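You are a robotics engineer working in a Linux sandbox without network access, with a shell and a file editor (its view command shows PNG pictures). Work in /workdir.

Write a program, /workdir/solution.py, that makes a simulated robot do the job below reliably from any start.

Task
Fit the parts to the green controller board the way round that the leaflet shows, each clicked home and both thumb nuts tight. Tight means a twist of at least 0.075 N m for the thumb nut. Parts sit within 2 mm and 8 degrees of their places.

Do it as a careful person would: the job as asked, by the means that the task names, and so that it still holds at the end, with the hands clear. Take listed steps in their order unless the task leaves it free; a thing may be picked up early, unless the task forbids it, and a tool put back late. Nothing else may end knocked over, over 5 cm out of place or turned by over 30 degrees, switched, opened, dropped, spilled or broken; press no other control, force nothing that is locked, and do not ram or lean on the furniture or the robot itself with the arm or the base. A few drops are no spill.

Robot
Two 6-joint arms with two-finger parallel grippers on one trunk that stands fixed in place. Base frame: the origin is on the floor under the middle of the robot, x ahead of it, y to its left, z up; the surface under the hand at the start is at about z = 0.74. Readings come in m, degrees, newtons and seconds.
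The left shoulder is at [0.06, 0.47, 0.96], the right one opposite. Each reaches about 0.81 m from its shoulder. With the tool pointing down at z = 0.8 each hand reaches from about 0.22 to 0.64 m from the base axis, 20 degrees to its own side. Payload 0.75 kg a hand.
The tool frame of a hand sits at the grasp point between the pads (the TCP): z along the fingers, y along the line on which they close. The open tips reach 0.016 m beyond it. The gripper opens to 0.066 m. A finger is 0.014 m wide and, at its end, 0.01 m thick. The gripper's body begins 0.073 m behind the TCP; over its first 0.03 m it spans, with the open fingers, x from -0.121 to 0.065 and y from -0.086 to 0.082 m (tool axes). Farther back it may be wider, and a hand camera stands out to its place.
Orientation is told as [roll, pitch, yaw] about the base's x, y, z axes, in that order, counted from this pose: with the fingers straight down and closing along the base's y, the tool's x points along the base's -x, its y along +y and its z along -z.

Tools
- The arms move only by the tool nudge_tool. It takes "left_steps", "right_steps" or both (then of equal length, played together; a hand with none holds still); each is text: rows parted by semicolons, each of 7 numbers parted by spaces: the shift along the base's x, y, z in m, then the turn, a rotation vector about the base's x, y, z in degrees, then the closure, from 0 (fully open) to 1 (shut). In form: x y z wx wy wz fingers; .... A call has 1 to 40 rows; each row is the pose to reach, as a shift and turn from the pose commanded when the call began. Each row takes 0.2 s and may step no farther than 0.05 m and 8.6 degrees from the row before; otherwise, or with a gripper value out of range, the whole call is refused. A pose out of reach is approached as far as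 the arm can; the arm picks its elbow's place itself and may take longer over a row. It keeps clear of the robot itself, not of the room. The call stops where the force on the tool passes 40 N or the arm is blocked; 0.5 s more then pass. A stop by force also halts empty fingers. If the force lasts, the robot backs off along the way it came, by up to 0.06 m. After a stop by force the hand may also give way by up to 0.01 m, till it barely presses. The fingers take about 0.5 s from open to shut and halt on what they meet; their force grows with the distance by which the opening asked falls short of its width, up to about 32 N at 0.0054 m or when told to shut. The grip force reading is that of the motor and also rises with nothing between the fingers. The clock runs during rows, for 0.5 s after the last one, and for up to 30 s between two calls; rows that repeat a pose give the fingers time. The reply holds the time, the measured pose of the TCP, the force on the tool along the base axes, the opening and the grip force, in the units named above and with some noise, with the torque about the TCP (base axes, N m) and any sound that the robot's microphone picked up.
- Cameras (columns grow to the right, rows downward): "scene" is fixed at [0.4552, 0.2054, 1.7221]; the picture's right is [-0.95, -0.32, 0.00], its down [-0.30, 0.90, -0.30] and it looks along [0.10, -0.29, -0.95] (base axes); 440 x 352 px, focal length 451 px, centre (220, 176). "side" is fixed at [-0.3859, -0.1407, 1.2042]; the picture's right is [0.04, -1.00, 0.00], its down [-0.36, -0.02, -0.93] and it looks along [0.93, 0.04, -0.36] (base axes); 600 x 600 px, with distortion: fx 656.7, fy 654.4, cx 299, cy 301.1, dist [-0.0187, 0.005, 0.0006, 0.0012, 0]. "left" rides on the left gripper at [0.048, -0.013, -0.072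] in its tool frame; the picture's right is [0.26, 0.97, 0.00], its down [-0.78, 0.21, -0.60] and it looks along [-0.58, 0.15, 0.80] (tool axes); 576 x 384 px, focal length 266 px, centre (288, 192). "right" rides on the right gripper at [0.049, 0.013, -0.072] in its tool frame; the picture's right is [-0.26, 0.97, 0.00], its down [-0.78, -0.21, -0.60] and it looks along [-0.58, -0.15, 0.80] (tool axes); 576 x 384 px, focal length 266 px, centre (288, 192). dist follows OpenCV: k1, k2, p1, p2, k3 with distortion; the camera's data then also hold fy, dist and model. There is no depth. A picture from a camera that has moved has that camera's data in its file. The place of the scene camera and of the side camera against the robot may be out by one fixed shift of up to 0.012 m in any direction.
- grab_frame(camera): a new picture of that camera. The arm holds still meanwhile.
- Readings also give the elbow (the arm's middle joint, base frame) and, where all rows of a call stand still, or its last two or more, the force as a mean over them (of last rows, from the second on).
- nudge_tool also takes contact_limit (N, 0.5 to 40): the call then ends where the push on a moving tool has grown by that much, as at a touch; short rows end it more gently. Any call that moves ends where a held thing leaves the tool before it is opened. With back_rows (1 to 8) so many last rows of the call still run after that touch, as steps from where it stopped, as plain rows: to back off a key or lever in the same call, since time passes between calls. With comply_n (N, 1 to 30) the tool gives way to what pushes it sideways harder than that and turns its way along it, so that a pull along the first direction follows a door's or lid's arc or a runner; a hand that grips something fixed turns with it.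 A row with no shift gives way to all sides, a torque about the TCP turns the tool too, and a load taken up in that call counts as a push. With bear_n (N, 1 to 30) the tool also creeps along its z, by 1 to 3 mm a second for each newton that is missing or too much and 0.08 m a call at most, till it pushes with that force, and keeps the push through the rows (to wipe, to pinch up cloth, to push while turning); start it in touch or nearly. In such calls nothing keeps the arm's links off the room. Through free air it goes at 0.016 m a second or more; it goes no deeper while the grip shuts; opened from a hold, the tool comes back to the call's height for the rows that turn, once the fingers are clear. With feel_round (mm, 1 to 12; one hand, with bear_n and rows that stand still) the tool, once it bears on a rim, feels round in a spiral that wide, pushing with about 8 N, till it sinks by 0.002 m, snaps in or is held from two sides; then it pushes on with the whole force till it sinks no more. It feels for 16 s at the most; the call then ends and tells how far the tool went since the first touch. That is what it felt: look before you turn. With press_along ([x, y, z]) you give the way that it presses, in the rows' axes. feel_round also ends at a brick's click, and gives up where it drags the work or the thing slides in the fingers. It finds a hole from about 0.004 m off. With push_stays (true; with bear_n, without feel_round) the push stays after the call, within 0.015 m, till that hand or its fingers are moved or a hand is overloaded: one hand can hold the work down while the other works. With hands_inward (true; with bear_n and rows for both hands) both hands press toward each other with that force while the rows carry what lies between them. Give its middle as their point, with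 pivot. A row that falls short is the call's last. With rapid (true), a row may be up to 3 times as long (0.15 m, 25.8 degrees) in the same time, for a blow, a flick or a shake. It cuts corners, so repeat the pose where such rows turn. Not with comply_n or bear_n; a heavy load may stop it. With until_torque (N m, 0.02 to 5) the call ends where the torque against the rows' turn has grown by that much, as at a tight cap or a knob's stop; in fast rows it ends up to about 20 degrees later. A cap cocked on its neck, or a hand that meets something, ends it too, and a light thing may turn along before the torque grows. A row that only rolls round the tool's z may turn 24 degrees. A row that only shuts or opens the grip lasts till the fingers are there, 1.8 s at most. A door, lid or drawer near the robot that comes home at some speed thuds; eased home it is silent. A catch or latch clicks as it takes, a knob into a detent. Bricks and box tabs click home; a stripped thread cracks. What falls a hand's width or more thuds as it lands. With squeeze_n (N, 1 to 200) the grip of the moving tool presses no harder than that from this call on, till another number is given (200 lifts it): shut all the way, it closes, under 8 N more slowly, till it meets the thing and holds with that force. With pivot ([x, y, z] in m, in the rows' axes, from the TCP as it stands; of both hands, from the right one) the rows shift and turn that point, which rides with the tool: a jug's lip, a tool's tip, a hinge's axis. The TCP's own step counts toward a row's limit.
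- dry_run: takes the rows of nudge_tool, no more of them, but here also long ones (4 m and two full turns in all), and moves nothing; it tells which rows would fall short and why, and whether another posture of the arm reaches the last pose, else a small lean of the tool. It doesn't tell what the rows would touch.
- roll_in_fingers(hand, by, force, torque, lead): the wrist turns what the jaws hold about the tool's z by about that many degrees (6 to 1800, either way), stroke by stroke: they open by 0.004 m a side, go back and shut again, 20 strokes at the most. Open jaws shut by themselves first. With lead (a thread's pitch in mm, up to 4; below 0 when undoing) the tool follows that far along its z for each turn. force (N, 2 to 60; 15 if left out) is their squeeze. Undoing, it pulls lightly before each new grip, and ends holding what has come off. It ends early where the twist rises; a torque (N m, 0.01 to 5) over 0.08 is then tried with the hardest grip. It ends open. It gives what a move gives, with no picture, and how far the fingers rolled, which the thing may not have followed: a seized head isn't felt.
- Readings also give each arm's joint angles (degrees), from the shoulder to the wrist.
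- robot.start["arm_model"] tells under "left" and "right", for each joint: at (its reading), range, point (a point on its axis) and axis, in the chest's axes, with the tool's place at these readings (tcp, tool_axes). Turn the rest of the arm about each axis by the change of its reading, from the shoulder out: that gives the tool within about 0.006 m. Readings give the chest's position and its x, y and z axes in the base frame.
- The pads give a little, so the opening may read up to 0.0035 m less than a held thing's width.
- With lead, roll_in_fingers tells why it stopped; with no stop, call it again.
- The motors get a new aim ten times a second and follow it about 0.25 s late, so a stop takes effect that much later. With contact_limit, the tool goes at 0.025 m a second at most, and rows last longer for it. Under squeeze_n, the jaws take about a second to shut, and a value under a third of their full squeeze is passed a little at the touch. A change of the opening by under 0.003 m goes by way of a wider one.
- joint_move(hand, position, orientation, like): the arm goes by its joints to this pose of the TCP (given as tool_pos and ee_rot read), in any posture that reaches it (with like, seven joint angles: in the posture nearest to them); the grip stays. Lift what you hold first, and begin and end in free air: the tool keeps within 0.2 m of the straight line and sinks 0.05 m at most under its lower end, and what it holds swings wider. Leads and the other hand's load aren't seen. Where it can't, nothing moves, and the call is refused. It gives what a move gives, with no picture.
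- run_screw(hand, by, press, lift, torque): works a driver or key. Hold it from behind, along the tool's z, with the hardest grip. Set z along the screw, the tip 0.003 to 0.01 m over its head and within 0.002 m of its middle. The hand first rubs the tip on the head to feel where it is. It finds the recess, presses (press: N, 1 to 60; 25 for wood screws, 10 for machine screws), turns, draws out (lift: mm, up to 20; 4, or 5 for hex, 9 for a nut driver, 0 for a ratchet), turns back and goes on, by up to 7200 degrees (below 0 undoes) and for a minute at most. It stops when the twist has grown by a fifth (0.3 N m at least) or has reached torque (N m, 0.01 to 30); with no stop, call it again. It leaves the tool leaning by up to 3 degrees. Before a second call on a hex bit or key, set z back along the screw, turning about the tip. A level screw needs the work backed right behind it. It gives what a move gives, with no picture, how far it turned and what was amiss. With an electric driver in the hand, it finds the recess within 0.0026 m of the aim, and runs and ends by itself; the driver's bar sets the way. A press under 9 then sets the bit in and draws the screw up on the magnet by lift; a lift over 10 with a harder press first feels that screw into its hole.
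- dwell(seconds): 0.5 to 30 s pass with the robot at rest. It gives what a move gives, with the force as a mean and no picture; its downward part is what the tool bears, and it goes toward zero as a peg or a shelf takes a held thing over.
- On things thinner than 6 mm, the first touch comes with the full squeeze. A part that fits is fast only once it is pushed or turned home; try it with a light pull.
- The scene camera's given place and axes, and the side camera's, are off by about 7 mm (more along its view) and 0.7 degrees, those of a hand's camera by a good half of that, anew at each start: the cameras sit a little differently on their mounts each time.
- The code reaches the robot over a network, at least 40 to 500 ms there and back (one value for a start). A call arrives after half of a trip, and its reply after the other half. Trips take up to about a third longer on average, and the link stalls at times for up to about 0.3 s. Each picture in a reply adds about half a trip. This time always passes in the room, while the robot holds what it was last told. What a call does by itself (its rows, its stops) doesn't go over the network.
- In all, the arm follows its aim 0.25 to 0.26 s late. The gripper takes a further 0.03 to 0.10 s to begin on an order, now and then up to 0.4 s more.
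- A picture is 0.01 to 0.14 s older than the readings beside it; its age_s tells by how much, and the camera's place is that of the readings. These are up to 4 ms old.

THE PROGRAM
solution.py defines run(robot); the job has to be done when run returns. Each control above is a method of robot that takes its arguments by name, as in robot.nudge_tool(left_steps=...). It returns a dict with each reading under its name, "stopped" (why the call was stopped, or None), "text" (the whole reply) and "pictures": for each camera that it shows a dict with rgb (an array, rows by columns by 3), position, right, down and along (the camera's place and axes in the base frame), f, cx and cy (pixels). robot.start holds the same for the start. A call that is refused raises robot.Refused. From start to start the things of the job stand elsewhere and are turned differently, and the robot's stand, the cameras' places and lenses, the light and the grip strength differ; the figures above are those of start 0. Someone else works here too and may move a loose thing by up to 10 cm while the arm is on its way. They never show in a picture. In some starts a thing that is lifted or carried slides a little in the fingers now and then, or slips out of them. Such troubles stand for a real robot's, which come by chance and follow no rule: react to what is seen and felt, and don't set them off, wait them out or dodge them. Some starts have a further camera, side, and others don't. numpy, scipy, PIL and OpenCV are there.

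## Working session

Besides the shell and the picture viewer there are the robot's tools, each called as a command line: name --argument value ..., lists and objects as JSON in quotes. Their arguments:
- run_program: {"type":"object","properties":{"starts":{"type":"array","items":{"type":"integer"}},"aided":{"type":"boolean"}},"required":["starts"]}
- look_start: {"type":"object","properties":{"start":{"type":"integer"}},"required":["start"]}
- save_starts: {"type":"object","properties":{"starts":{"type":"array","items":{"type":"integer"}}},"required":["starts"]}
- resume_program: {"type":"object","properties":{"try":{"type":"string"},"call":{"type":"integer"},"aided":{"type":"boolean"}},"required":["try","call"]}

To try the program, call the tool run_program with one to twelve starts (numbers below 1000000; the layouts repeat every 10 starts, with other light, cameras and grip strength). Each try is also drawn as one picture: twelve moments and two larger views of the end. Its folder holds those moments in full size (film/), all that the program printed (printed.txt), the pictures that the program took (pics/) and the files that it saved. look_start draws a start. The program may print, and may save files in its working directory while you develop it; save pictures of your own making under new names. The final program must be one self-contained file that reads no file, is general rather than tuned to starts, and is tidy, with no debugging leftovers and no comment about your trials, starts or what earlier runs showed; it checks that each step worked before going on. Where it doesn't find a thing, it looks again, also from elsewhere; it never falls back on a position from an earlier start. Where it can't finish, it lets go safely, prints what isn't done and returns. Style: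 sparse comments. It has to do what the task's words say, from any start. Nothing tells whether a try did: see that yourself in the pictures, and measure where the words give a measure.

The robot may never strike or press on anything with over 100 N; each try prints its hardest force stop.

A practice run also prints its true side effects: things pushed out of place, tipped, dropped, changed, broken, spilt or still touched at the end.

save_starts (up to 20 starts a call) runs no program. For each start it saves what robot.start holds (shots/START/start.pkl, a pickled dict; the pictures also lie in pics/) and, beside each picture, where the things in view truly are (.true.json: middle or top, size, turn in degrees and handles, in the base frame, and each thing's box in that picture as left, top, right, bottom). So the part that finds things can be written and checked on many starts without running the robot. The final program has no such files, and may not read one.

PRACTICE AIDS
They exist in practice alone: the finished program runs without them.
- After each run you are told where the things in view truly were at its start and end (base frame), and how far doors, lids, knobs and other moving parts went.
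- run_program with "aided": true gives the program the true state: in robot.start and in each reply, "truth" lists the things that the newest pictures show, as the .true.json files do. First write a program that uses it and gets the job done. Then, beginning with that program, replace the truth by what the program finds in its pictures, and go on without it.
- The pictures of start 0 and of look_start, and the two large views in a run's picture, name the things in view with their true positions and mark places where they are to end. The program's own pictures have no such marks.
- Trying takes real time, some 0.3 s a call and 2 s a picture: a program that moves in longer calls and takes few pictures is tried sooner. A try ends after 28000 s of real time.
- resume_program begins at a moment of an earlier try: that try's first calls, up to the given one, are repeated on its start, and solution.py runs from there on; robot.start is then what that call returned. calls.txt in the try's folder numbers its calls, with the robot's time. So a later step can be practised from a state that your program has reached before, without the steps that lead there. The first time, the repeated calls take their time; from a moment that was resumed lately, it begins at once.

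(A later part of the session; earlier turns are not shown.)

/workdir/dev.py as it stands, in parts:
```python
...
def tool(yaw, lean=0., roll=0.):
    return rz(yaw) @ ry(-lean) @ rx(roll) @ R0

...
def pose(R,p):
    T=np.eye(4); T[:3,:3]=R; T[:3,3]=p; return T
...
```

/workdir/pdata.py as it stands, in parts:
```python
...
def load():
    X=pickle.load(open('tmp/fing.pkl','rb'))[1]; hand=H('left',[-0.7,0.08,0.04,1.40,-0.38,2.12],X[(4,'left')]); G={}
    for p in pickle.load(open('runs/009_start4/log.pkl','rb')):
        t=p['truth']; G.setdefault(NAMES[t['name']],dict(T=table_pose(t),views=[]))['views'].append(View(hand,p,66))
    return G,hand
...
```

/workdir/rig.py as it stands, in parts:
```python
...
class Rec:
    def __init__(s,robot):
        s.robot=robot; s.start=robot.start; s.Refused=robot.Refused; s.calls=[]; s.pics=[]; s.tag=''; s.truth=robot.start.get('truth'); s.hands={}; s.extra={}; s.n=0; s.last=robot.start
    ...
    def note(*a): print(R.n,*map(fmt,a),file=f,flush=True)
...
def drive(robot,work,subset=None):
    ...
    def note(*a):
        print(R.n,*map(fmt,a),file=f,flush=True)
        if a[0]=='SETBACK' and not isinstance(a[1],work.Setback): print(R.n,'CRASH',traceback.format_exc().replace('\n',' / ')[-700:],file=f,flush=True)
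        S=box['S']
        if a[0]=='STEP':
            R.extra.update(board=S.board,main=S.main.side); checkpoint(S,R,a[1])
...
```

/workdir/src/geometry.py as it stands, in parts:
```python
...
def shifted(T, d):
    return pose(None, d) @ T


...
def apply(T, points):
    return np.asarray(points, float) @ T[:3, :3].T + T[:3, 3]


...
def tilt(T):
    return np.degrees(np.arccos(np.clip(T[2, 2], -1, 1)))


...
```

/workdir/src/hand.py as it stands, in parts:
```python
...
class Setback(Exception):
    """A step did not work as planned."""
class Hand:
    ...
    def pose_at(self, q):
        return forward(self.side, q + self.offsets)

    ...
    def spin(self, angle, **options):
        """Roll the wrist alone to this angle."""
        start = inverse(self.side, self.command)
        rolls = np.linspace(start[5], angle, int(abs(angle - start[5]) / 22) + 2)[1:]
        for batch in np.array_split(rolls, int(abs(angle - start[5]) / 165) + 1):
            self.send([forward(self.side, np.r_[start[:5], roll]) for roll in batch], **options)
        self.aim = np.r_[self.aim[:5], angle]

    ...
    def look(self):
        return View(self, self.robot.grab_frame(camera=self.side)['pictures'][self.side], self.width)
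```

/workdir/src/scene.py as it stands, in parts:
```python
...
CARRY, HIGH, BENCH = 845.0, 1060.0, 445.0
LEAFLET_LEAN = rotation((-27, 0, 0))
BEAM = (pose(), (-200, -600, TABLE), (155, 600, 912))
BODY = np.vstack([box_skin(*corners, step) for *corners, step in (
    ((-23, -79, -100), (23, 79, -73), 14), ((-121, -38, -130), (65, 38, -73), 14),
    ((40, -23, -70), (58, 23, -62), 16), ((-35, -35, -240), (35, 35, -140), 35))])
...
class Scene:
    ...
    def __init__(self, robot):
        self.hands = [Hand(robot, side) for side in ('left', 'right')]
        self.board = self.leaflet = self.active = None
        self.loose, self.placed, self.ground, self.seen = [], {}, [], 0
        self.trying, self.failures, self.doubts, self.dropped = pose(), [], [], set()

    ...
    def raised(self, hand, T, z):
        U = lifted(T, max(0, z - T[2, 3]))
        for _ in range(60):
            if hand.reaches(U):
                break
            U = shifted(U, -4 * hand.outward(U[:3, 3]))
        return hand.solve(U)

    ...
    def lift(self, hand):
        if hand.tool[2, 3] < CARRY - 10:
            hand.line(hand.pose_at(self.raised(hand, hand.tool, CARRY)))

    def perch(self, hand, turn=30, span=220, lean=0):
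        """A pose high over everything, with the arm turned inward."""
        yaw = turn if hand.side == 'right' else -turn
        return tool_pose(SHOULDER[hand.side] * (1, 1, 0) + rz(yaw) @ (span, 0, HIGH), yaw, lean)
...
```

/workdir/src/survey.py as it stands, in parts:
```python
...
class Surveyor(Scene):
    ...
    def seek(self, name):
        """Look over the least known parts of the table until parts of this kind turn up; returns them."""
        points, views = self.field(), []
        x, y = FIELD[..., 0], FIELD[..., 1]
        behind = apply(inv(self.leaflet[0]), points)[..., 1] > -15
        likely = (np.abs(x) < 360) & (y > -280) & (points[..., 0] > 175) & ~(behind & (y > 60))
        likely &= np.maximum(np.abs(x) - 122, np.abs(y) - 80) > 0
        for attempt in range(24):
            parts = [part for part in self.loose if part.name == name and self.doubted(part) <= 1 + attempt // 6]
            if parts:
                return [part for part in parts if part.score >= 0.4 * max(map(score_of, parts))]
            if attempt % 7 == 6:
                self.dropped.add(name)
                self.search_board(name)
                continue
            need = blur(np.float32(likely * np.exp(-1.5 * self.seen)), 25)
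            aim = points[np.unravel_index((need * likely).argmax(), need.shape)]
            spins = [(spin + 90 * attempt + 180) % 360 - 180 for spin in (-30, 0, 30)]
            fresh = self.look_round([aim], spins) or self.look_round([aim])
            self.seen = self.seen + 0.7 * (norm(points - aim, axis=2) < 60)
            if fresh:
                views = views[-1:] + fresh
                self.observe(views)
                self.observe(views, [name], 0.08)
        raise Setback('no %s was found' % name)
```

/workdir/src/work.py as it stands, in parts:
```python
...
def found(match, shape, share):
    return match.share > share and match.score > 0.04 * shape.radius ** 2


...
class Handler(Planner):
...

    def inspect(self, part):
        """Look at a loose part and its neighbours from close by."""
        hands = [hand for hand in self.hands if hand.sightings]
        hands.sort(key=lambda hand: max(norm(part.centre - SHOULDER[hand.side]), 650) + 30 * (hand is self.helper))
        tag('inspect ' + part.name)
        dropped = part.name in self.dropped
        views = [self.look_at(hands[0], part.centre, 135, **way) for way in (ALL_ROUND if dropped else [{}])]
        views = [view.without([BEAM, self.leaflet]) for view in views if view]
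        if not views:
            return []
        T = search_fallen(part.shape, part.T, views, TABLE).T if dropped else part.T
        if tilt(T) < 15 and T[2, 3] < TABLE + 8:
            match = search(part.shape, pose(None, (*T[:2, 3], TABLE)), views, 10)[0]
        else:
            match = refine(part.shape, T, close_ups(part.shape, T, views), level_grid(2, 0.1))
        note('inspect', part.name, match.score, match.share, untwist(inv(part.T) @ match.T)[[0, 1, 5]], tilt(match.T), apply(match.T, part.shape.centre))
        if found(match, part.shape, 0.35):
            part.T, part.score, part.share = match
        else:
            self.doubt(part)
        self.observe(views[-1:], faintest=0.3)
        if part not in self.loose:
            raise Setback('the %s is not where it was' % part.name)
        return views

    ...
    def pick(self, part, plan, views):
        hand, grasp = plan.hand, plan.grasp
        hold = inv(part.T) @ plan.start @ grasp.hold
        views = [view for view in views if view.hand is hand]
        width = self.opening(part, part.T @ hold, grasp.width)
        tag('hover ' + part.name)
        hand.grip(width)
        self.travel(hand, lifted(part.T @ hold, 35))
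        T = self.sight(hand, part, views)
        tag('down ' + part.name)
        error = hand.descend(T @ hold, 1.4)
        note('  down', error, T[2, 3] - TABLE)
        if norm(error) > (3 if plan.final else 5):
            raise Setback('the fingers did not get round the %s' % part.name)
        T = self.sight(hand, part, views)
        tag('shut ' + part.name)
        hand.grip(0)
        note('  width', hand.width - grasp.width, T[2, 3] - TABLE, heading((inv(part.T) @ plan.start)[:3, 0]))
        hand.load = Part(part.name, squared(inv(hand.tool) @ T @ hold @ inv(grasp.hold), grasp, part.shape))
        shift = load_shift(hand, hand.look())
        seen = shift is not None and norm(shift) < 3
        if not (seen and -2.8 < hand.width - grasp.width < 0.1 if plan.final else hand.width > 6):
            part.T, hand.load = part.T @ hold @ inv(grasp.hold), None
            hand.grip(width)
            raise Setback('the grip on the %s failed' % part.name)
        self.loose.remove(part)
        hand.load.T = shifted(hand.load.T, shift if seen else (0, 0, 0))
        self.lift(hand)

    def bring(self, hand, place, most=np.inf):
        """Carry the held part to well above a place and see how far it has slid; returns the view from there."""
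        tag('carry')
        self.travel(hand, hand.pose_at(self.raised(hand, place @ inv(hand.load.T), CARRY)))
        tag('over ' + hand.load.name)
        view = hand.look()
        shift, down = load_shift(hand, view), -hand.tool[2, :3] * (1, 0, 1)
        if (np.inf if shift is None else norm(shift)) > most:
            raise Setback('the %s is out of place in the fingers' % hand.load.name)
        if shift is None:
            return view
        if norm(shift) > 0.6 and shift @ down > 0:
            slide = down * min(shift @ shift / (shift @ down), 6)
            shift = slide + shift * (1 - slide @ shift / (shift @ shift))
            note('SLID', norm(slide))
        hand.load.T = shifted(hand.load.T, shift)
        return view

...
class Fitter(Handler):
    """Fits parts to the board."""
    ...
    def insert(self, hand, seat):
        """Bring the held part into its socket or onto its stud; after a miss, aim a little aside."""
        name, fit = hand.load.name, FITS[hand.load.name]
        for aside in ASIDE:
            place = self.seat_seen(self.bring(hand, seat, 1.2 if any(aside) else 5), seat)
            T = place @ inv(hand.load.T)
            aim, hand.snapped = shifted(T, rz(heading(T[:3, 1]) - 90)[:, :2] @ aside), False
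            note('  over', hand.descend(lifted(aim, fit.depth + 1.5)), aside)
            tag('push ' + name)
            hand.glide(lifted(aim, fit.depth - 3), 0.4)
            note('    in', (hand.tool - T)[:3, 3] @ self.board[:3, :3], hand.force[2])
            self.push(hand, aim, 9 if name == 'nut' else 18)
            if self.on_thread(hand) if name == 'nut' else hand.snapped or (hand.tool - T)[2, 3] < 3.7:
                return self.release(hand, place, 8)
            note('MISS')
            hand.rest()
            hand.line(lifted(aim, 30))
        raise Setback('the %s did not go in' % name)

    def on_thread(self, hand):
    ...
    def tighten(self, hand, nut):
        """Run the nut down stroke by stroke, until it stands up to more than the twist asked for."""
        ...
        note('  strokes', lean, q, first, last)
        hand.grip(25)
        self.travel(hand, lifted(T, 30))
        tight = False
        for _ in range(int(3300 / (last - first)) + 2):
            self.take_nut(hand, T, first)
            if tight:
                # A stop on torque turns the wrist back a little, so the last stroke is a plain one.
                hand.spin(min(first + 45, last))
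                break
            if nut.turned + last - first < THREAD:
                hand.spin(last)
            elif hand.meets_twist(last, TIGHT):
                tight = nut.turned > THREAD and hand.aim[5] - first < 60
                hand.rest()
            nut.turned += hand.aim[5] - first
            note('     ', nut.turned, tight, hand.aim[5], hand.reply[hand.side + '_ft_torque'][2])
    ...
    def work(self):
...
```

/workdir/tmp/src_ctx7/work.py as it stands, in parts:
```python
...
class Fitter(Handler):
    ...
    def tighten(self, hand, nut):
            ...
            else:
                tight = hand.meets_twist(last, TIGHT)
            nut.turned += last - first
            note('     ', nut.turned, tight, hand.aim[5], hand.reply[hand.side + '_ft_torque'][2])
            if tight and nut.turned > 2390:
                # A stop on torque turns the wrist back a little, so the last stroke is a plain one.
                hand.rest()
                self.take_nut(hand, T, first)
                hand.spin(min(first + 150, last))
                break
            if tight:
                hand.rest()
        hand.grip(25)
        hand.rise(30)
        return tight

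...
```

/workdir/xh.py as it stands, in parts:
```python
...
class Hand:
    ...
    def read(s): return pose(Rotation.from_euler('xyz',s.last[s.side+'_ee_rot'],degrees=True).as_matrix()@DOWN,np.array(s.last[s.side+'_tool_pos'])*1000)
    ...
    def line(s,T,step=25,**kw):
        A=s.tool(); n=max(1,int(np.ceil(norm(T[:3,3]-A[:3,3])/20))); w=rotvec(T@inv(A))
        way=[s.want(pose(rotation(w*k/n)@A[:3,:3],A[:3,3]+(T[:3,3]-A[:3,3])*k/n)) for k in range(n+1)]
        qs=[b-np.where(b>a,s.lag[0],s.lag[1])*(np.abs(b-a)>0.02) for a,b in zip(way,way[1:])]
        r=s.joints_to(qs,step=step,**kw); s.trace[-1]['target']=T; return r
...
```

```bash
cd /workdir; python - <<'E'
def sub(f,a,b):
    s=open('src/'+f).read(); assert s.count(a)==1,(f,a,s.count(a)); open('src/'+f,'w').write(s.replace(a,b))
sub('scene.py','''        if hand.tool[2, 3] < CARRY - 10:
            hand.line(hand.pose_at(self.raised(hand, hand.tool, CARRY)))
''','''        if hand.tool[2, 3] < CARRY - 10:
            under = hand.load and OVERHANG - apply(hand.tool @ hand.load.T, hand.load.shape.corners)[:, 0].min()
            if under and under > 0:
                hand.line(shifted(hand.tool, (under, 0, 4)), 6)
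            hand.line(hand.pose_at(self.raised(hand, hand.tool, CARRY)))
''')
sub('scene.py',"BEAM = (pose(), (-200, -600, TABLE), (155, 600, 912))\n","BEAM = (pose(), (-200, -600, TABLE), (155, 600, 912))\nOVERHANG = 198.0  # a part nearer than this may stand under the edge of the robot's beam\n")
sub('work.py',"if found(match, part.shape, 0.35):","if found(match, part.shape, 0.35 if tilt(match.T) < 1 else 0.42):")
sub('work.py','''        if shift is None:
            return view
        if norm(shift) > 0.6 and shift @ down > 0:
''','''        if shift is None or norm(shift) > 2:
            self.dropped.add(hand.load.name)
        if shift is None:
            return view
        if norm(shift) > 0.6 and shift @ down > 0.12 * norm(shift):
''')
sub('work.py','''        raise Setback('the %s did not go in' % name)
''','''        self.dropped.add(name)
        raise Setback('the %s did not go in' % name)
''')
sub('work.py',"hand.spin(min(first + 45, last))","hand.spin(min(first + 150, last))")
E
sed -i 's/self\.dropped/self.upset/g' src/*.py; sed -i 's/dropped = part.name in self.upset/upset = part.name in self.upset/; s/ALL_ROUND if dropped else/ALL_ROUND if upset else/; s/TABLE).T if dropped else part.T/TABLE).T if upset else part.T/' src/work.py; grep -n "upset\|dropped" src/*.py
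```

```text
src/scene.py:58:        self.trying, self.failures, self.doubts, self.upset = pose(), [], [], set()
src/survey.py:183:        points, kinds = self.field(), upright(names) + lying(sorted(self.upset.intersection(names)))
src/survey.py:250:                self.upset.add(name)
src/work.py:67:        upset = part.name in self.upset
src/work.py:68:        views = [self.look_at(hands[0], part.centre, 135, **way) for way in (ALL_ROUND if upset else [{}])]
src/work.py:72:        T = search_fallen(part.shape, part.T, views, TABLE).T if upset else part.T
src/work.py:149:            self.upset.add(hand.load.name)
src/work.py:223:        self.upset.add(name)
src/work.py:383:            self.upset.add(step.name)
src/work.py:405:            self.upset.add(part.name)
```

```bash
cd /workdir; python - <<'E'
def sub(f,a,b):
    s=open('src/'+f).read(); assert s.count(a)==1,(f,a,s.count(a)); open('src/'+f,'w').write(s.replace(a,b))
sub('work.py','''        if shift is None or norm(shift) > 2:
            self.upset.add(hand.load.name)
''','')
sub('work.py','''        hand.load.T = shifted(hand.load.T, shift if seen else (0, 0, 0))
''','''        if seen:
            hand.load.T = shifted(hand.load.T, shift)
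        else:
            self.upset.add(part.name)
''')
sub('work.py','''    def inspect(self, part):
        """Look at a loose part and its neighbours from close by."""
''','''    def inspect(self, part):
        """Look at a loose part and its neighbours from close by; from all round if it may have fallen over."""
''')
E
cat > build.py <<'E'
"""joins src/*.py into one self-contained program: build.py OUT"""
import ast,re,sys
ORDER='geometry shapes view match board hand scene survey plan work'.split()
parts=[]
for m in ORDER:
    s=open(f'/workdir/src/{m}.py').read()
    s=re.sub(r'^from (%s) import \*\n+'%'|'.join(ORDER),'',s)
    parts.append(s.strip('\n'))
src='\n\n\n'.join(parts)+'\n'
src=re.sub(r'def (note|tag)\(.*\):\n    pass\n\n\n','',src)
lines=src.split('\n'); edits=[]
for node in ast.walk(ast.parse(src)):
    if isinstance(node,ast.Expr) and isinstance(node.value,ast.Call) and getattr(node.value.func,'id','') in('note','tag'):
        acts=[c for a in node.value.args for c in ast.walk(a) if isinstance(c,ast.Call) and getattr(c.func,'attr','') in('descend','look','grip','line')]
        edits.append((node.lineno-1,node.end_lineno,[' '*node.col_offset+ast.get_source_segment(src,c) for c in acts]))
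for a,b,new in sorted(edits,reverse=True): lines[a:b]=new
src='\n'.join(lines)
tree=ast.parse(src)
for h in [n for n in ast.walk(tree) if isinstance(n,ast.ExceptHandler) and n.name]:
    if not any(isinstance(x,ast.Name) and x.id==h.name for b in h.body for x in ast.walk(b)):
        lines[h.lineno-1]=lines[h.lineno-1].replace(' as '+h.name,'')
src='\n'.join(lines); tree=ast.parse(src)
used={n.id for n in ast.walk(tree) if isinstance(n,ast.Name) and isinstance(n.ctx,ast.Load)}|{n.attr for n in ast.walk(tree) if isinstance(n,ast.Attribute) and isinstance(n.ctx,ast.Load)}
for n in ast.walk(tree):
    names=[n.name] if isinstance(n,(ast.FunctionDef,ast.ClassDef)) else [a.asname or a.name for a in n.names] if isinstance(n,(ast.Import,ast.ImportFrom)) else [n.id] if isinstance(n,ast.Name) and isinstance(n.ctx,ast.Store) else [n.attr] if isinstance(n,ast.Attribute) and isinstance(n.ctx,ast.Store) else []
    for x in names:
        if x not in used and x not in('run','_','__init__'): print('unused',x,n.lineno)
for i,l in enumerate(src.split('\n')):
    if len(l)>120: print('long',i+1,len(l))
open(sys.argv[1],'w').write(src); print(len(src.split('\n')),'lines')
E
python build.py tmp/built.py; python -c "
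import sys; sys.path.insert(0,'/workdir/tmp'); import built; print(built.run)"
cat > tmp/solution_nut.py <<'E'
import sys,os; sys.path.insert(0,'/workdir')
from rig import *
import work
from work import *
def run(robot):
    take=Fitter.take_nut; tighten=Fitter.tighten
    def yaw(hand):
        hand.look(); c=hand.tool[:3,3]
        return min((norm(np.array(t['centre'])*1000-c),t['yaw']) for t in hand.robot.truth if t['name']=='thumb nut')[1]
    def taking(S,hand,T,roll):
        take(S,hand,T,roll); S.yaws.append(yaw(hand))
    def tightening(S,hand,nut):
        S.yaws=[]; r=tighten(S,hand,nut); work.note('YAWS',np.array(S.yaws+[yaw(hand)])); return r
    Fitter.take_nut=taking; Fitter.tighten=tightening
    drive(robot,work)
E
cp tmp/solution_nut.py solution.py
```

```text
unused SIZE 225
long 215 122
long 367 122
long 1005 124
long 1045 125
long 1049 121
long 1882 121
1958 lines
<function run at 0x7f0e7fd45080>
```

run_program --starts '[90,91,92,93,94,95,96,97,98,99,103,113]' --aided true

```text
start 90: the program ran to its end; ended at 1490 s after 878 calls; force stops 0; side effects: none; picture: runs/033_start90/film.png
truly, at the start (base frame, m): driver module middle [0.571, -0.091, 0.751], turned 170.0 degrees; driver module middle [0.4, -0.215, 0.751], turned 17.0 degrees; driver module middle [0.532, 0.009, 0.751], turned 62.0 degrees; plug-in relay middle [0.337, -0.103, 0.755], turned 34.0 degrees; plug-in relay middle [0.285, -0.196, 0.755], turned -133.0 degrees; processor module middle [0.626, 0.021, 0.747], turned 58.0 degrees; radio module middle [0.453, -0.097, 0.751], turned -53.0 degrees; wide terminal block middle [0.386, -0.139, 0.751], turned -17.0 degrees; narrow terminal block middle [0.412, -0.175, 0.751], turned -173.0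 degrees; cartridge fuse middle [0.582, -0.01, 0.751], turned -142.0 degrees; display module middle [0.348, -0.352, 0.748], turned 67.0 degrees; thumb nut middle [0.561, 0.048, 0.746], turned 69.0 degrees; thumb nut middle [0.396, -0.019, 0.746], turned 129.0 degrees; push-on knob middle [0.405, -0.068, 0.748], turned -83.0 degrees; controller leaflet middle [0.743, -0.322, 0.873], turned -151.0 degrees
truly, at the end (base frame, m): driver module middle [0.606, -0.2, 0.775], turned -135.0 degrees; driver module middle [0.577, -0.229, 0.775], turned -135.0 degrees; driver module middle [0.549, -0.257, 0.775], turned -135.0 degrees; plug-in relay middle [0.484, -0.322, 0.78], turned -134.0 degrees; plug-in relay middle [0.516, -0.289, 0.78], turned -135.0 degrees; processor module middle [0.566, -0.177, 0.772], turned -135.0 degrees; radio module middle [0.526, -0.217, 0.777], turned -135.0 degrees; wide terminal block middle [0.536, -0.134, 0.774], turned -135.0 degrees; narrow terminal block middle [0.502, -0.168, 0.774], turned -135.0 degrees; cartridge fuse middle [0.466, -0.206, 0.773], turned 44.0 degrees; display module middle [0.467, -0.269, 0.772], turned -135.0 degrees; thumb nut middle [0.444, -0.292, 0.781], turned -106.0 degrees; thumb nut middle [0.491, -0.246, 0.781], turned 94.0 degrees; push-on knob middle [0.424, -0.248, 0.778], turned -119.0 degrees
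truly, parts that move: brown mailer left lid wing turns from 90 (shut) to 0 (open) degrees: 0 at the start, 0 to 0 on the way, 0 at the end; brown mailer left inner wall turns from 90 (shut) to 0 (open) degrees: -0 at the start, -0 to -0 on the way, -0 at the end
All parts are home and both nuts are tight.

start 91: the program ran to its end; ended at 1932 s after 1100 calls; force stops 0; side effects: none; picture: runs/033_start91/film.png
truly, at the start (base frame, m): driver module middle [0.568, 0.033, 0.751], turned -101.0 degrees; driver module middle [0.508, -0.048, 0.751], turned 128.0 degrees; driver module middle [0.486, 0.014, 0.751], turned -145.0 degrees; plug-in relay middle [0.445, -0.166, 0.755], turned 0.0 degrees; plug-in relay middle [0.34, -0.239, 0.755], turned -167.0 degrees; processor module middle [0.408, -0.358, 0.747], turned 107.0 degrees; radio module middle [0.629, -0.066, 0.751], turned -112.0 degrees; wide terminal block middle [0.543, 0.124, 0.751], turned -150.0 degrees; narrow terminal block middle [0.304, -0.37, 0.751], turned -176.0 degrees; cartridge fuse middle [0.291, -0.137, 0.751], turned -82.0 degrees; display module middle [0.395, -0.091, 0.748], turned 142.0 degrees; thumb nut middle [0.466, -0.124, 0.746], turned -97.0 degrees; thumb nut middle [0.534, 0.073, 0.746], turned -177.0 degrees; push-on knob middle [0.324, -0.194, 0.748], turned -116.0 degrees; controller leaflet middle [0.597, -0.4, 0.873], turned -133.0 degrees
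truly, at the end (base frame, m): driver module middle [0.549, -0.257, 0.775], turned -136.0 degrees; driver module middle [0.577, -0.229, 0.776], turned -135.0 degrees; driver module middle [0.605, -0.201, 0.775], turned -135.0 degrees; plug-in relay middle [0.484, -0.322, 0.781], turned -135.0 degrees; plug-in relay middle [0.517, -0.29, 0.781], turned -134.0 degrees; processor module middle [0.566, -0.176, 0.772], turned -135.0 degrees; radio module middle [0.526, -0.217, 0.776], turned -136.0 degrees; wide terminal block middle [0.536, -0.134, 0.774], turned -136.0 degrees; narrow terminal block middle [0.502, -0.168, 0.774], turned -135.0 degrees; cartridge fuse middle [0.466, -0.206, 0.774], turned -135.0 degrees; display module middle [0.468, -0.269, 0.773], turned -135.0 degrees; thumb nut middle [0.491, -0.246, 0.781], turned -112.0 degrees; thumb nut middle [0.444, -0.292, 0.781], turned 70.0 degrees; push-on knob middle [0.424, -0.248, 0.778], turned -133.0 degrees; brown mailer left inner wall middle [0.086, -0.459, 0.741], turned to -0.0 degrees (shut 90.0, open 0.0); brown mailer left back ear middle [0.087, -0.558, 0.741], turned to 0.0 degrees (shut 90.0, open 0.0)
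truly, parts that move: brown mailer left lid wing turns from 90 (shut) to 0 (open) degrees: 0 at the start, 0 to 0 on the way, 0 at the end; brown mailer tuck flap turns from 90 (shut) to 0 (open) degrees: -0 at the start, -0 to -0 on the way, -0 at the end; brown mailer left inner wall turns from 90 (shut) to 0 (open) degrees: -0 at the start, -0 to -0 on the way, -0 at the end; brown mailer left back ear turns from 90 (shut) to 0 (open) degrees: 0 at the start, 0 to 0 on the way, 0 at the end
All parts are home and both nuts are tight.

start 92: the program ran to its end; ended at 1265 s after 891 calls; force stops 0; side effects: none; picture: runs/033_start92/film.png
truly, at the start (base frame, m): driver module middle [0.37, -0.098, 0.751], turned 178.0 degrees; driver module middle [0.674, -0.132, 0.751], turned 91.0 degrees; driver module middle [0.599, -0.089, 0.751], turned -16.0 degrees; plug-in relay middle [0.314, -0.151, 0.755], turned 119.0 degrees; plug-in relay middle [0.284, -0.251, 0.755], turned -22.0 degrees; processor module middle [0.57, 0.089, 0.747], turned -102.0 degrees; radio module middle [0.259, -0.127, 0.751], turned -111.0 degrees; wide terminal block middle [0.321, -0.463, 0.751], turned -18.0 degrees; narrow terminal block middle [0.373, -0.044, 0.751], turned 159.0 degrees; cartridge fuse middle [0.47, 0.037, 0.751], turned 101.0 degrees; display module middle [0.447, -0.1, 0.748], turned 146.0 degrees; thumb nut middle [0.55, -0.036, 0.746], turned 66.0 degrees; thumb nut middle [0.579, 0.008, 0.746], turned -136.0 degrees; push-on knob middle [0.372, -0.336, 0.748], turned 85.0 degrees; controller leaflet middle [0.589, -0.477, 0.873], turned -141.0 degrees
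truly, at the end (base frame, m): driver module middle [0.606, -0.2, 0.776], turned -135.0 degrees; driver module middle [0.578, -0.229, 0.774], turned -135.0 degrees; driver module middle [0.549, -0.257, 0.775], turned -135.0 degrees; plug-in relay middle [0.484, -0.322, 0.78], turned -135.0 degrees; plug-in relay middle [0.517, -0.29, 0.78], turned -136.0 degrees; processor module middle [0.566, -0.177, 0.771], turned -135.0 degrees; radio module middle [0.526, -0.217, 0.775], turned -135.0 degrees; wide terminal block middle [0.536, -0.134, 0.774], turned -134.0 degrees; narrow terminal block middle [0.502, -0.168, 0.774], turned -135.0 degrees; cartridge fuse middle [0.466, -0.205, 0.774], turned -136.0 degrees; display module middle [0.467, -0.269, 0.773], turned -135.0 degrees; thumb nut middle [0.491, -0.246, 0.781], turned 96.0 degrees; thumb nut middle [0.444, -0.292, 0.781], turned 109.0 degrees; push-on knob middle [0.424, -0.248, 0.778], turned 49.0 degrees; controller leaflet middle [0.589, -0.477, 0.873], turned -141.0 degrees
truly, parts that move: brown mailer left inner wall turns from 90 (shut) to 0 (open) degrees: -0 at the start, -0 to -0 on the way, -0 at the end; brown mailer left outer wall turns from 90 (shut) to 0 (open) degrees: -0 at the start, -0 to -0 on the way, -0 at the end
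All parts are home and both nuts are tight.

start 93: the program ran to its end; ended at 1525 s after 916 calls; force stops 0; side effects: none; picture: runs/033_start93/film.png
truly, at the start (base frame, m): driver module middle [0.516, 0.002, 0.751], turned -172.0 degrees; driver module middle [0.365, -0.158, 0.751], turned 116.0 degrees; driver module middle [0.51, 0.122, 0.751], turned -176.0 degrees; plug-in relay middle [0.31, -0.084, 0.755], turned -23.0 degrees; plug-in relay middle [0.193, -0.32, 0.755], turned -32.0 degrees; processor module middle [0.651, -0.075, 0.747], turned 86.0 degrees; radio module middle [0.274, -0.293, 0.751], turned -55.0 degrees; wide terminal block middle [0.345, -0.254, 0.751], turned -11.0 degrees; narrow terminal block middle [0.303, -0.171, 0.751], turned 22.0 degrees; cartridge fuse middle [0.262, -0.16, 0.751], turned 163.0 degrees; display module middle [0.421, -0.071, 0.748], turned -129.0 degrees; thumb nut middle [0.252, -0.26, 0.746], turned -27.0 degrees; thumb nut middle [0.397, -0.027, 0.746], turned -155.0 degrees; push-on knob middle [0.21, -0.13, 0.748], turned -39.0 degrees; controller leaflet middle [0.563, -0.387, 0.873], turned -144.0 degrees; mailer leaflet middle [0.204, -0.809, 0.873], turned -135.0 degrees
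truly, at the end (base frame, m): driver module middle [0.542, -0.193, 0.775], turned -135.0 degrees; driver module middle [0.571, -0.165, 0.776], turned -135.0 degrees; driver module middle [0.513, -0.222, 0.774], turned -135.0 degrees; plug-in relay middle [0.481, -0.255, 0.781], turned -135.0 degrees; plug-in relay middle [0.449, -0.287, 0.78], turned -135.0 degrees; processor module middle [0.531, -0.141, 0.772], turned -135.0 degrees; radio module middle [0.49, -0.182, 0.776], turned -136.0 degrees; wide terminal block middle [0.501, -0.098, 0.774], turned -135.0 degrees; narrow terminal block middle [0.467, -0.132, 0.774], turned -135.0 degrees; cartridge fuse middle [0.431, -0.17, 0.774], turned -135.0 degrees; display module middle [0.433, -0.234, 0.773], turned -135.0 degrees; thumb nut middle [0.409, -0.257, 0.781], turned -2.0 degrees; thumb nut middle [0.456, -0.21, 0.781], turned -177.0 degrees; push-on knob middle [0.389, -0.212, 0.778], turned 6.0 degrees; controller leaflet middle [0.563, -0.387, 0.873], turned -144.0 degrees
All parts are home and both nuts are tight.

start 94: the program ran to its end; ended at 1094 s after 781 calls; force stops 0; side effects: none; picture: runs/033_start94/film.png
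truly, at the start (base frame, m): driver module middle [0.318, 0.097, 0.751], turned -118.0 degrees; driver module middle [0.33, 0.391, 0.751], turned -133.0 degrees; driver module middle [0.319, 0.344, 0.751], turned -28.0 degrees; plug-in relay middle [0.53, -0.056, 0.755], turned 58.0 degrees; plug-in relay middle [0.298, 0.139, 0.755], turned -89.0 degrees; processor module middle [0.509, 0.485, 0.747], turned 77.0 degrees; radio module middle [0.388, 0.323, 0.751], turned -112.0 degrees; wide terminal block middle [0.421, 0.377, 0.751], turned 121.0 degrees; narrow terminal block middle [0.423, 0.449, 0.751], turned 81.0 degrees; cartridge fuse middle [0.406, 0.274, 0.751], turned -26.0 degrees; display module middle [0.382, 0.023, 0.748], turned -146.0 degrees; thumb nut middle [0.368, 0.156, 0.746], turned 97.0 degrees; thumb nut middle [0.36, 0.277, 0.746], turned 177.0 degrees; push-on knob middle [0.395, 0.113, 0.748], turned -9.0 degrees; brown mailer left inner wall middle [0.385, -0.263, 0.741], turned to -0.0 degrees (shut 90.0, open 0.0); brown mailer left wall top middle [0.385, -0.292, 0.741], turned to -0.0 degrees (shut 90.0, open 0.0)
truly, at the end (base frame, m): driver module middle [0.57, 0.246, 0.775], turned -90.0 degrees; driver module middle [0.57, 0.286, 0.775], turned -90.0 degrees; driver module middle [0.57, 0.207, 0.775], turned -90.0 degrees; plug-in relay middle [0.57, 0.161, 0.78], turned -90.0 degrees; plug-in relay middle [0.57, 0.115, 0.78], turned -90.0 degrees; processor module middle [0.525, 0.275, 0.773], turned -90.0 degrees; radio module middle [0.524, 0.218, 0.776], turned -90.0 degrees; wide terminal block middle [0.473, 0.285, 0.774], turned -90.0 degrees; narrow terminal block middle [0.473, 0.237, 0.774], turned -89.0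 degrees; cartridge fuse middle [0.475, 0.185, 0.773], turned 90.0 degrees; display module middle [0.521, 0.141, 0.773], turned -90.0 degrees; thumb nut middle [0.521, 0.108, 0.782], turned 175.0 degrees; thumb nut middle [0.521, 0.174, 0.781], turned -168.0 degrees; push-on knob middle [0.475, 0.125, 0.778], turned -18.0 degrees; brown mailer left front ear middle [0.314, -0.333, 0.741], turned to -0.0 degrees (shut 90.0, open 0.0); brown mailer front wall middle [0.313, -0.427, 0.741], turned to 0.0 degrees (shut 90.0, open 0.0)
truly, parts that move: brown mailer left inner wall turns from 90 (shut) to 0 (open) degrees: -0 at the start, -0 to -0 on the way, -0 at the end; brown mailer left wall top turns from 90 (shut) to 0 (open) degrees: -0 at the start, -0 to -0 on the way, -0 at the end; brown mailer left front ear turns from 90 (shut) to 0 (open) degrees: -0 at the start, -0 to -0 on the way, -0 at the end; brown mailer front wall turns from 90 (shut) to 0 (open) degrees: 0 at the start, 0 to 0 on the way, 0 at the end; brown mailer left outer wall turns from 90 (shut) to 0 (open) degrees: -0 at the start, -0 to -0 on the way, -0 at the end
All parts are home and both nuts are tight.

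start 95: the program ran to its end; ended at 1367 s after 857 calls; force stops 0; side effects: none; picture: runs/033_start95/film.png
truly, at the start (base frame, m): driver module middle [0.383, 0.198, 0.751], turned -159.0 degrees; driver module middle [0.343, 0.503, 0.751], turned -146.0 degrees; driver module middle [0.298, 0.375, 0.751], turned -17.0 degrees; plug-in relay middle [0.444, -0.06, 0.755], turned 179.0 degrees; plug-in relay middle [0.412, -0.003, 0.755], turned 60.0 degrees; processor module middle [0.496, 0.45, 0.747], turned -124.0 degrees; radio module middle [0.385, 0.25, 0.751], turned 174.0 degrees; wide terminal block middle [0.397, 0.504, 0.751], turned -153.0 degrees; narrow terminal block middle [0.383, 0.383, 0.751], turned -75.0 degrees; cartridge fuse middle [0.388, 0.327, 0.751], turned 6.0 degrees; display module middle [0.394, 0.084, 0.748], turned -70.0 degrees; thumb nut middle [0.325, 0.25, 0.746], turned 82.0 degrees; thumb nut middle [0.49, 0.036, 0.746], turned 60.0 degrees; push-on knob middle [0.317, 0.207, 0.748], turned 177.0 degrees; brown mailer left inner wall middle [0.385, -0.264, 0.741], turned to -0.0 degrees (shut 90.0, open 0.0); brown mailer left wall top middle [0.385, -0.293, 0.741], turned to -0.0 degrees (shut 90.0, open 0.0)
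truly, at the end (base frame, m): driver module middle [0.57, 0.246, 0.775], turned -90.0 degrees; driver module middle [0.57, 0.286, 0.776], turned -90.0 degrees; driver module middle [0.57, 0.206, 0.775], turned -89.0 degrees; plug-in relay middle [0.57, 0.16, 0.78], turned -90.0 degrees; plug-in relay middle [0.57, 0.115, 0.78], turned -90.0 degrees; processor module middle [0.525, 0.275, 0.772], turned -90.0 degrees; radio module middle [0.525, 0.219, 0.776], turned -89.0 degrees; wide terminal block middle [0.473, 0.284, 0.774], turned -90.0 degrees; narrow terminal block middle [0.473, 0.236, 0.774], turned -89.0 degrees; cartridge fuse middle [0.475, 0.184, 0.773], turned -91.0 degrees; display module middle [0.521, 0.141, 0.773], turned -90.0 degrees; thumb nut middle [0.521, 0.174, 0.781], turned 93.0 degrees; thumb nut middle [0.521, 0.108, 0.781], turned 30.0 degrees; push-on knob middle [0.475, 0.125, 0.778], turned 166.0 degrees; brown mailer left front ear middle [0.314, -0.333, 0.741], turned to -0.0 degrees (shut 90.0, open 0.0); brown mailer front wall middle [0.312, -0.428, 0.741], turned to 0.0 degrees (shut 90.0, open 0.0)
truly, parts that move: brown mailer left inner wall turns from 90 (shut) to 0 (open) degrees: -0 at the start, -0 to -0 on the way, -0 at the end; brown mailer left wall top turns from 90 (shut) to 0 (open) degrees: -0 at the start, -0 to -0 on the way, -0 at the end; brown mailer left front ear turns from 90 (shut) to 0 (open) degrees: -0 at the start, -0 to -0 on the way, -0 at the end; brown mailer left outer wall turns from 90 (shut) to 0 (open) degrees: -0 at the start, -0 to -0 on the way, -0 at the end; brown mailer front wall turns from 90 (shut) to 0 (open) degrees: 0 at the start, 0 to 0 on the way, 0 at the end
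All parts are home and both nuts are tight.

start 96: the program ran to its end; ended at 4069 s after 1774 calls; force stops 0; side effects: none; picture: runs/033_start96/film.png
truly, at the start (base frame, m): driver module middle [0.492, 0.08, 0.751], turned -92.0 degrees; driver module middle [0.646, 0.133, 0.751], turned 119.0 degrees; driver module middle [0.406, -0.036, 0.751], turned 177.0 degrees; plug-in relay middle [0.317, -0.345, 0.755], turned 60.0 degrees; plug-in relay middle [0.285, -0.151, 0.755], turned 147.0 degrees; processor module middle [0.505, -0.076, 0.747], turned -4.0 degrees; radio module middle [0.45, -0.335, 0.751], turned 116.0 degrees; wide terminal block middle [0.475, -0.029, 0.751], turned -27.0 degrees; narrow terminal block middle [0.462, 0.035, 0.751], turned 157.0 degrees; cartridge fuse middle [0.499, -0.291, 0.751], turned -162.0 degrees; display module middle [0.584, 0.074, 0.748], turned -97.0 degrees; thumb nut middle [0.533, -0.033, 0.746], turned 122.0 degrees; thumb nut middle [0.523, 0.124, 0.746], turned 31.0 degrees; push-on knob middle [0.43, -0.122, 0.748], turned 145.0 degrees; controller leaflet middle [0.644, -0.351, 0.873], turned -134.0 degrees; brown mailer left inner wall middle [0.157, -0.388, 0.741], turned to -0.0 degrees (shut 90.0, open 0.0)
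truly, at the end (base frame, m): driver module middle [0.62, -0.186, 0.775], turned -135.0 degrees; driver module middle [0.648, -0.158, 0.775], turned -135.0 degrees; driver module middle [0.676, -0.13, 0.775], turned -135.0 degrees; plug-in relay middle [0.554, -0.251, 0.78], turned -135.0 degrees; plug-in relay middle [0.588, -0.219, 0.78], turned -135.0 degrees; processor module middle [0.637, -0.106, 0.772], turned -135.0 degrees; radio module middle [0.597, -0.146, 0.777], turned -135.0 degrees; wide terminal block middle [0.607, -0.063, 0.774], turned -135.0 degrees; narrow terminal block middle [0.573, -0.097, 0.774], turned -135.0 degrees; cartridge fuse middle [0.537, -0.135, 0.773], turned -134.0 degrees; display module middle [0.538, -0.199, 0.772], turned -134.0 degrees; thumb nut middle [0.562, -0.175, 0.781], turned 154.0 degrees; thumb nut middle [0.523, 0.124, 0.746], turned 31.0 degrees; push-on knob middle [0.495, -0.177, 0.778], turned 131.0 degrees; brown mailer left inner wall middle [0.157, -0.388, 0.741], turned to -0.0 degrees (shut 90.0, open 0.0); brown mailer lid middle [0.143, -0.606, 0.741], turned to -0.0 degrees (shut 90.0, open 0.0)
truly, parts that move: brown mailer left inner wall turns from 90 (shut) to 0 (open) degrees: -0 at the start, -0 to -0 on the way, -0 at the end; brown mailer left lid wing turns from 90 (shut) to 0 (open) degrees: 0 at the start, 0 to 0 on the way, 0 at the end; brown mailer left back ear turns from 90 (shut) to 0 (open) degrees: 0 at the start, 0 to 0 on the way, 0 at the end; brown mailer left wall top turns from 90 (shut) to 0 (open) degrees: -0 at the start, -0 to -0 on the way, -0 at the end; brown mailer left outer wall turns from 90 (shut) to 0 (open) degrees: -0 at the start, -0 to -0 on the way,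 -0 at the end; brown mailer lid turns from 90 (shut) to 0 (open) degrees: -0 at the start, -0 to -0 on the way, -0 at the end
Not done: nut at (95, -2).

start 97: the program ran to its end; ended at 3801 s after 1771 calls; force stops 0; side effects: none; picture: runs/033_start97/film.png
truly, at the start (base frame, m): driver module middle [0.335, 0.351, 0.751], turned -75.0 degrees; driver module middle [0.308, 0.491, 0.751], turned 144.0 degrees; driver module middle [0.306, 0.228, 0.751], turned -169.0 degrees; plug-in relay middle [0.367, 0.165, 0.755], turned -47.0 degrees; plug-in relay middle [0.379, 0.231, 0.755], turned -110.0 degrees; processor module middle [0.441, 0.433, 0.747], turned -24.0 degrees; radio module middle [0.347, 0.286, 0.751], turned -98.0 degrees; wide terminal block middle [0.422, 0.071, 0.751], turned 99.0 degrees; narrow terminal block middle [0.307, 0.186, 0.751], turned 85.0 degrees; cartridge fuse middle [0.363, 0.024, 0.751], turned -94.0 degrees; display module middle [0.53, 0.474, 0.748], turned -57.0 degrees; thumb nut middle [0.372, 0.34, 0.746], turned -3.0 degrees; thumb nut middle [0.467, -0.061, 0.746], turned -40.0 degrees; push-on knob middle [0.308, 0.115, 0.748], turned -8.0 degrees; brown mailer left inner wall middle [0.385, -0.263, 0.741], turned to -0.0 degrees (shut 90.0, open 0.0); brown mailer left wall top middle [0.385, -0.292, 0.741], turned to -0.0 degrees (shut 90.0, open 0.0)
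truly, at the end (base frame, m): driver module middle [0.57, 0.287, 0.775], turned -90.0 degrees; driver module middle [0.57, 0.246, 0.776], turned -90.0 degrees; driver module middle [0.306, 0.228, 0.751], turned -169.0 degrees; plug-in relay middle [0.57, 0.161, 0.78], turned -90.0 degrees; plug-in relay middle [0.569, 0.115, 0.78], turned -89.0 degrees; processor module middle [0.525, 0.275, 0.773], turned -90.0 degrees; radio module middle [0.524, 0.219, 0.777], turned -90.0 degrees; wide terminal block middle [0.473, 0.285, 0.774], turned -89.0 degrees; narrow terminal block middle [0.473, 0.237, 0.774], turned -91.0 degrees; cartridge fuse middle [0.475, 0.185, 0.773], turned -90.0 degrees; display module middle [0.521, 0.141, 0.772], turned -90.0 degrees; thumb nut middle [0.521, 0.174, 0.781], turned -14.0 degrees; thumb nut middle [0.521, 0.108, 0.781], turned 50.0 degrees; push-on knob middle [0.475, 0.125, 0.778], turned 22.0 degrees; brown mailer left front ear middle [0.314, -0.333, 0.741], turned to -0.0 degrees (shut 90.0, open 0.0); brown mailer front wall middle [0.313, -0.427, 0.741], turned to 0.0 degrees (shut 90.0, open 0.0)
truly, parts that move: brown mailer left inner wall turns from 90 (shut) to 0 (open) degrees: -0 at the start, -0 to -0 on the way, -0 at the end; brown mailer left wall top turns from 90 (shut) to 0 (open) degrees: -0 at the start, -0 to -0 on the way, -0 at the end; brown mailer left front ear turns from 90 (shut) to 0 (open) degrees: -0 at the start, -0 to -0 on the way, -0 at the end; brown mailer front wall turns from 90 (shut) to 0 (open) degrees: 0 at the start, 0 to 0 on the way, 0 at the end; brown mailer left outer wall turns from 90 (shut) to 0 (open) degrees: -0 at the start, -0 to -0 on the way, -0 at the end
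Not done: driver at (-4, 47).

start 98: the program ran to its end; ended at 1407 s after 894 calls; force stops 0; side effects: none; picture: runs/033_start98/film.png
truly, at the start (base frame, m): driver module middle [0.608, -0.099, 0.751], turned -154.0 degrees; driver module middle [0.559, -0.029, 0.751], turned -14.0 degrees; driver module middle [0.641, -0.06, 0.751], turned 7.0 degrees; plug-in relay middle [0.405, -0.356, 0.755], turned 133.0 degrees; plug-in relay middle [0.449, -0.08, 0.755], turned -23.0 degrees; processor module middle [0.663, -0.128, 0.747], turned -22.0 degrees; radio module middle [0.523, 0.111, 0.751], turned 130.0 degrees; wide terminal block middle [0.441, 0.006, 0.751], turned 0.0 degrees; narrow terminal block middle [0.575, 0.016, 0.751], turned -25.0 degrees; cartridge fuse middle [0.49, -0.069, 0.751], turned -74.0 degrees; display module middle [0.317, -0.153, 0.748], turned -67.0 degrees; thumb nut middle [0.326, -0.049, 0.746], turned 143.0 degrees; thumb nut middle [0.347, -0.086, 0.746], turned -63.0 degrees; push-on knob middle [0.376, -0.218, 0.748], turned -8.0 degrees; controller leaflet middle [0.593, -0.444, 0.873], turned -151.0 degrees
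truly, at the end (base frame, m): driver module middle [0.605, -0.201, 0.776], turned -135.0 degrees; driver module middle [0.577, -0.229, 0.775], turned -135.0 degrees; driver module middle [0.549, -0.257, 0.776], turned -135.0 degrees; plug-in relay middle [0.484, -0.322, 0.78], turned -135.0 degrees; plug-in relay middle [0.517, -0.29, 0.78], turned -136.0 degrees; processor module middle [0.566, -0.176, 0.772], turned -135.0 degrees; radio module middle [0.526, -0.216, 0.775], turned -135.0 degrees; wide terminal block middle [0.536, -0.134, 0.774], turned -135.0 degrees; narrow terminal block middle [0.502, -0.168, 0.774], turned -135.0 degrees; cartridge fuse middle [0.466, -0.205, 0.773], turned 45.0 degrees; display module middle [0.467, -0.269, 0.772], turned -135.0 degrees; thumb nut middle [0.444, -0.292, 0.781], turned 88.0 degrees; thumb nut middle [0.491, -0.246, 0.781], turned -99.0 degrees; push-on knob middle [0.424, -0.248, 0.778], turned -23.0 degrees; controller leaflet middle [0.593, -0.444, 0.873], turned -151.0 degrees
truly, parts that move: brown mailer left inner wall turns from 90 (shut) to 0 (open) degrees: -0 at the start, -0 to -0 on the way, -0 at the end; brown mailer left lid wing turns from 90 (shut) to 0 (open) degrees: 0 at the start, 0 to 0 on the way, 0 at the end
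All parts are home and both nuts are tight.

start 99: the program ran to its end; ended at 1399 s after 983 calls; force stops 0; side effects: none; picture: runs/033_start99/film.png
truly, at the start (base frame, m): driver module middle [0.552, 0.095, 0.751], turned 176.0 degrees; driver module middle [0.393, -0.105, 0.751], turned 28.0 degrees; driver module middle [0.407, -0.04, 0.751], turned 172.0 degrees; plug-in relay middle [0.37, -0.263, 0.755], turned -21.0 degrees; plug-in relay middle [0.564, -0.058, 0.755], turned -117.0 degrees; processor module middle [0.613, 0.089, 0.747], turned -128.0 degrees; radio module middle [0.309, -0.073, 0.751], turned 27.0 degrees; wide terminal block middle [0.406, -0.181, 0.751], turned -114.0 degrees; narrow terminal block middle [0.396, 0.018, 0.751], turned -106.0 degrees; cartridge fuse middle [0.324, -0.185, 0.751], turned -41.0 degrees; display module middle [0.513, 0.016, 0.748], turned 132.0 degrees; thumb nut middle [0.452, -0.328, 0.746], turned 53.0 degrees; thumb nut middle [0.441, -0.136, 0.746], turned -133.0 degrees; push-on knob middle [0.352, -0.306, 0.748], turned 166.0 degrees; controller leaflet middle [0.705, -0.347, 0.873], turned -138.0 degrees
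truly, at the end (base frame, m): driver module middle [0.584, -0.222, 0.775], turned -135.0 degrees; driver module middle [0.641, -0.165, 0.774], turned -135.0 degrees; driver module middle [0.613, -0.193, 0.776], turned -135.0 degrees; plug-in relay middle [0.552, -0.254, 0.78], turned -135.0 degrees; plug-in relay middle [0.52, -0.287, 0.78], turned -135.0 degrees; processor module middle [0.601, -0.141, 0.771], turned -135.0 degrees; radio module middle [0.561, -0.182, 0.775], turned -135.0 degrees; wide terminal block middle [0.571, -0.098, 0.774], turned -136.0 degrees; narrow terminal block middle [0.537, -0.132, 0.774], turned -135.0 degrees; cartridge fuse middle [0.502, -0.17, 0.773], turned -135.0 degrees; display module middle [0.503, -0.234, 0.772], turned -134.0 degrees; thumb nut middle [0.48, -0.257, 0.781], turned 59.0 degrees; thumb nut middle [0.526, -0.21, 0.781], turned -149.0 degrees; push-on knob middle [0.459, -0.212, 0.778], turned 171.0 degrees
truly, parts that move: brown mailer left back ear turns from 90 (shut) to 0 (open) degrees: 0 at the start, 0 to 0 on the way, 0 at the end
All parts are home and both nuts are tight.

start 103: the program ran to its end; ended at 1416 s after 1028 calls; force stops 0; side effects: none; picture: runs/033_start103/film.png
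truly, at the start (base frame, m): driver module middle [0.516, 0.002, 0.751], turned -172.0 degrees; driver module middle [0.365, -0.158, 0.751], turned 116.0 degrees; driver module middle [0.51, 0.122, 0.751], turned -176.0 degrees; plug-in relay middle [0.31, -0.084, 0.755], turned -23.0 degrees; plug-in relay middle [0.193, -0.32, 0.755], turned -32.0 degrees; processor module middle [0.651, -0.075, 0.747], turned 86.0 degrees; radio module middle [0.274, -0.293, 0.751], turned -55.0 degrees; wide terminal block middle [0.345, -0.254, 0.751], turned -11.0 degrees; narrow terminal block middle [0.303, -0.171, 0.751], turned 22.0 degrees; cartridge fuse middle [0.262, -0.16, 0.751], turned 163.0 degrees; display module middle [0.421, -0.071, 0.748], turned -129.0 degrees; thumb nut middle [0.252, -0.26, 0.746], turned -27.0 degrees; thumb nut middle [0.397, -0.027, 0.746], turned -155.0 degrees; push-on knob middle [0.21, -0.13, 0.748], turned -39.0 degrees; controller leaflet middle [0.563, -0.387, 0.873], turned -144.0 degrees; mailer leaflet middle [0.204, -0.809, 0.873], turned -135.0 degrees
truly, at the end (base frame, m): driver module middle [0.542, -0.194, 0.775], turned -135.0 degrees; driver module middle [0.57, -0.165, 0.774], turned -135.0 degrees; driver module middle [0.514, -0.222, 0.776], turned -135.0 degrees; plug-in relay middle [0.481, -0.254, 0.781], turned -135.0 degrees; plug-in relay middle [0.449, -0.287, 0.78], turned -135.0 degrees; processor module middle [0.531, -0.141, 0.771], turned -135.0 degrees; radio module middle [0.49, -0.181, 0.775], turned -135.0 degrees; wide terminal block middle [0.501, -0.098, 0.774], turned -135.0 degrees; narrow terminal block middle [0.467, -0.132, 0.774], turned -135.0 degrees; cartridge fuse middle [0.431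, -0.17, 0.773], turned -135.0 degrees; display module middle [0.432, -0.234, 0.772], turned -135.0 degrees; thumb nut middle [0.409, -0.257, 0.781], turned 22.0 degrees; thumb nut middle [0.456, -0.21, 0.781], turned -164.0 degrees; push-on knob middle [0.389, -0.212, 0.778], turned 12.0 degrees; controller leaflet middle [0.563, -0.387, 0.873], turned -144.0 degrees
All parts are home and both nuts are tight.

start 113: the program ran to its end; ended at 1464 s after 999 calls; force stops 0; side effects: none; picture: runs/033_start113/film.png
truly, at the start (base frame, m): driver module middle [0.516, 0.002, 0.751], turned -172.0 degrees; driver module middle [0.365, -0.158, 0.751], turned 116.0 degrees; driver module middle [0.51, 0.122, 0.751], turned -176.0 degrees; plug-in relay middle [0.31, -0.084, 0.755], turned -23.0 degrees; plug-in relay middle [0.193, -0.32, 0.755], turned -32.0 degrees; processor module middle [0.651, -0.075, 0.747], turned 86.0 degrees; radio module middle [0.274, -0.293, 0.751], turned -55.0 degrees; wide terminal block middle [0.345, -0.254, 0.751], turned -11.0 degrees; narrow terminal block middle [0.303, -0.171, 0.751], turned 22.0 degrees; cartridge fuse middle [0.262, -0.16, 0.751], turned 163.0 degrees; display module middle [0.421, -0.071, 0.748], turned -129.0 degrees; thumb nut middle [0.252, -0.26, 0.746], turned -27.0 degrees; thumb nut middle [0.397, -0.027, 0.746], turned -155.0 degrees; push-on knob middle [0.21, -0.13, 0.748], turned -39.0 degrees; controller leaflet middle [0.563, -0.387, 0.873], turned -144.0 degrees; mailer leaflet middle [0.204, -0.809, 0.873], turned -135.0 degrees
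truly, at the end (base frame, m): driver module middle [0.542, -0.194, 0.776], turned -135.0 degrees; driver module middle [0.57, -0.165, 0.776], turned -135.0 degrees; driver module middle [0.514, -0.221, 0.776], turned -135.0 degrees; plug-in relay middle [0.481, -0.254, 0.781], turned -136.0 degrees; plug-in relay middle [0.448, -0.286, 0.78], turned -135.0 degrees; processor module middle [0.53, -0.141, 0.772], turned -136.0 degrees; radio module middle [0.49, -0.181, 0.775], turned -134.0 degrees; wide terminal block middle [0.501, -0.098, 0.774], turned -135.0 degrees; narrow terminal block middle [0.467, -0.132, 0.774], turned -135.0 degrees; cartridge fuse middle [0.431, -0.17, 0.773], turned -136.0 degrees; display module middle [0.432, -0.234, 0.773], turned -135.0 degrees; thumb nut middle [0.409, -0.257, 0.781], turned 21.0 degrees; thumb nut middle [0.456, -0.21, 0.781], turned 147.0 degrees; push-on knob middle [0.389, -0.212, 0.778], turned 27.0 degrees; controller leaflet middle [0.563, -0.387, 0.873], turned -144.0 degrees
truly, parts that move: brown mailer tuck flap turns from 90 (shut) to 0 (open) degrees: -0 at the start, -0 to -0 on the way, -0 at the end
All parts are home and both nuts are tight.
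```

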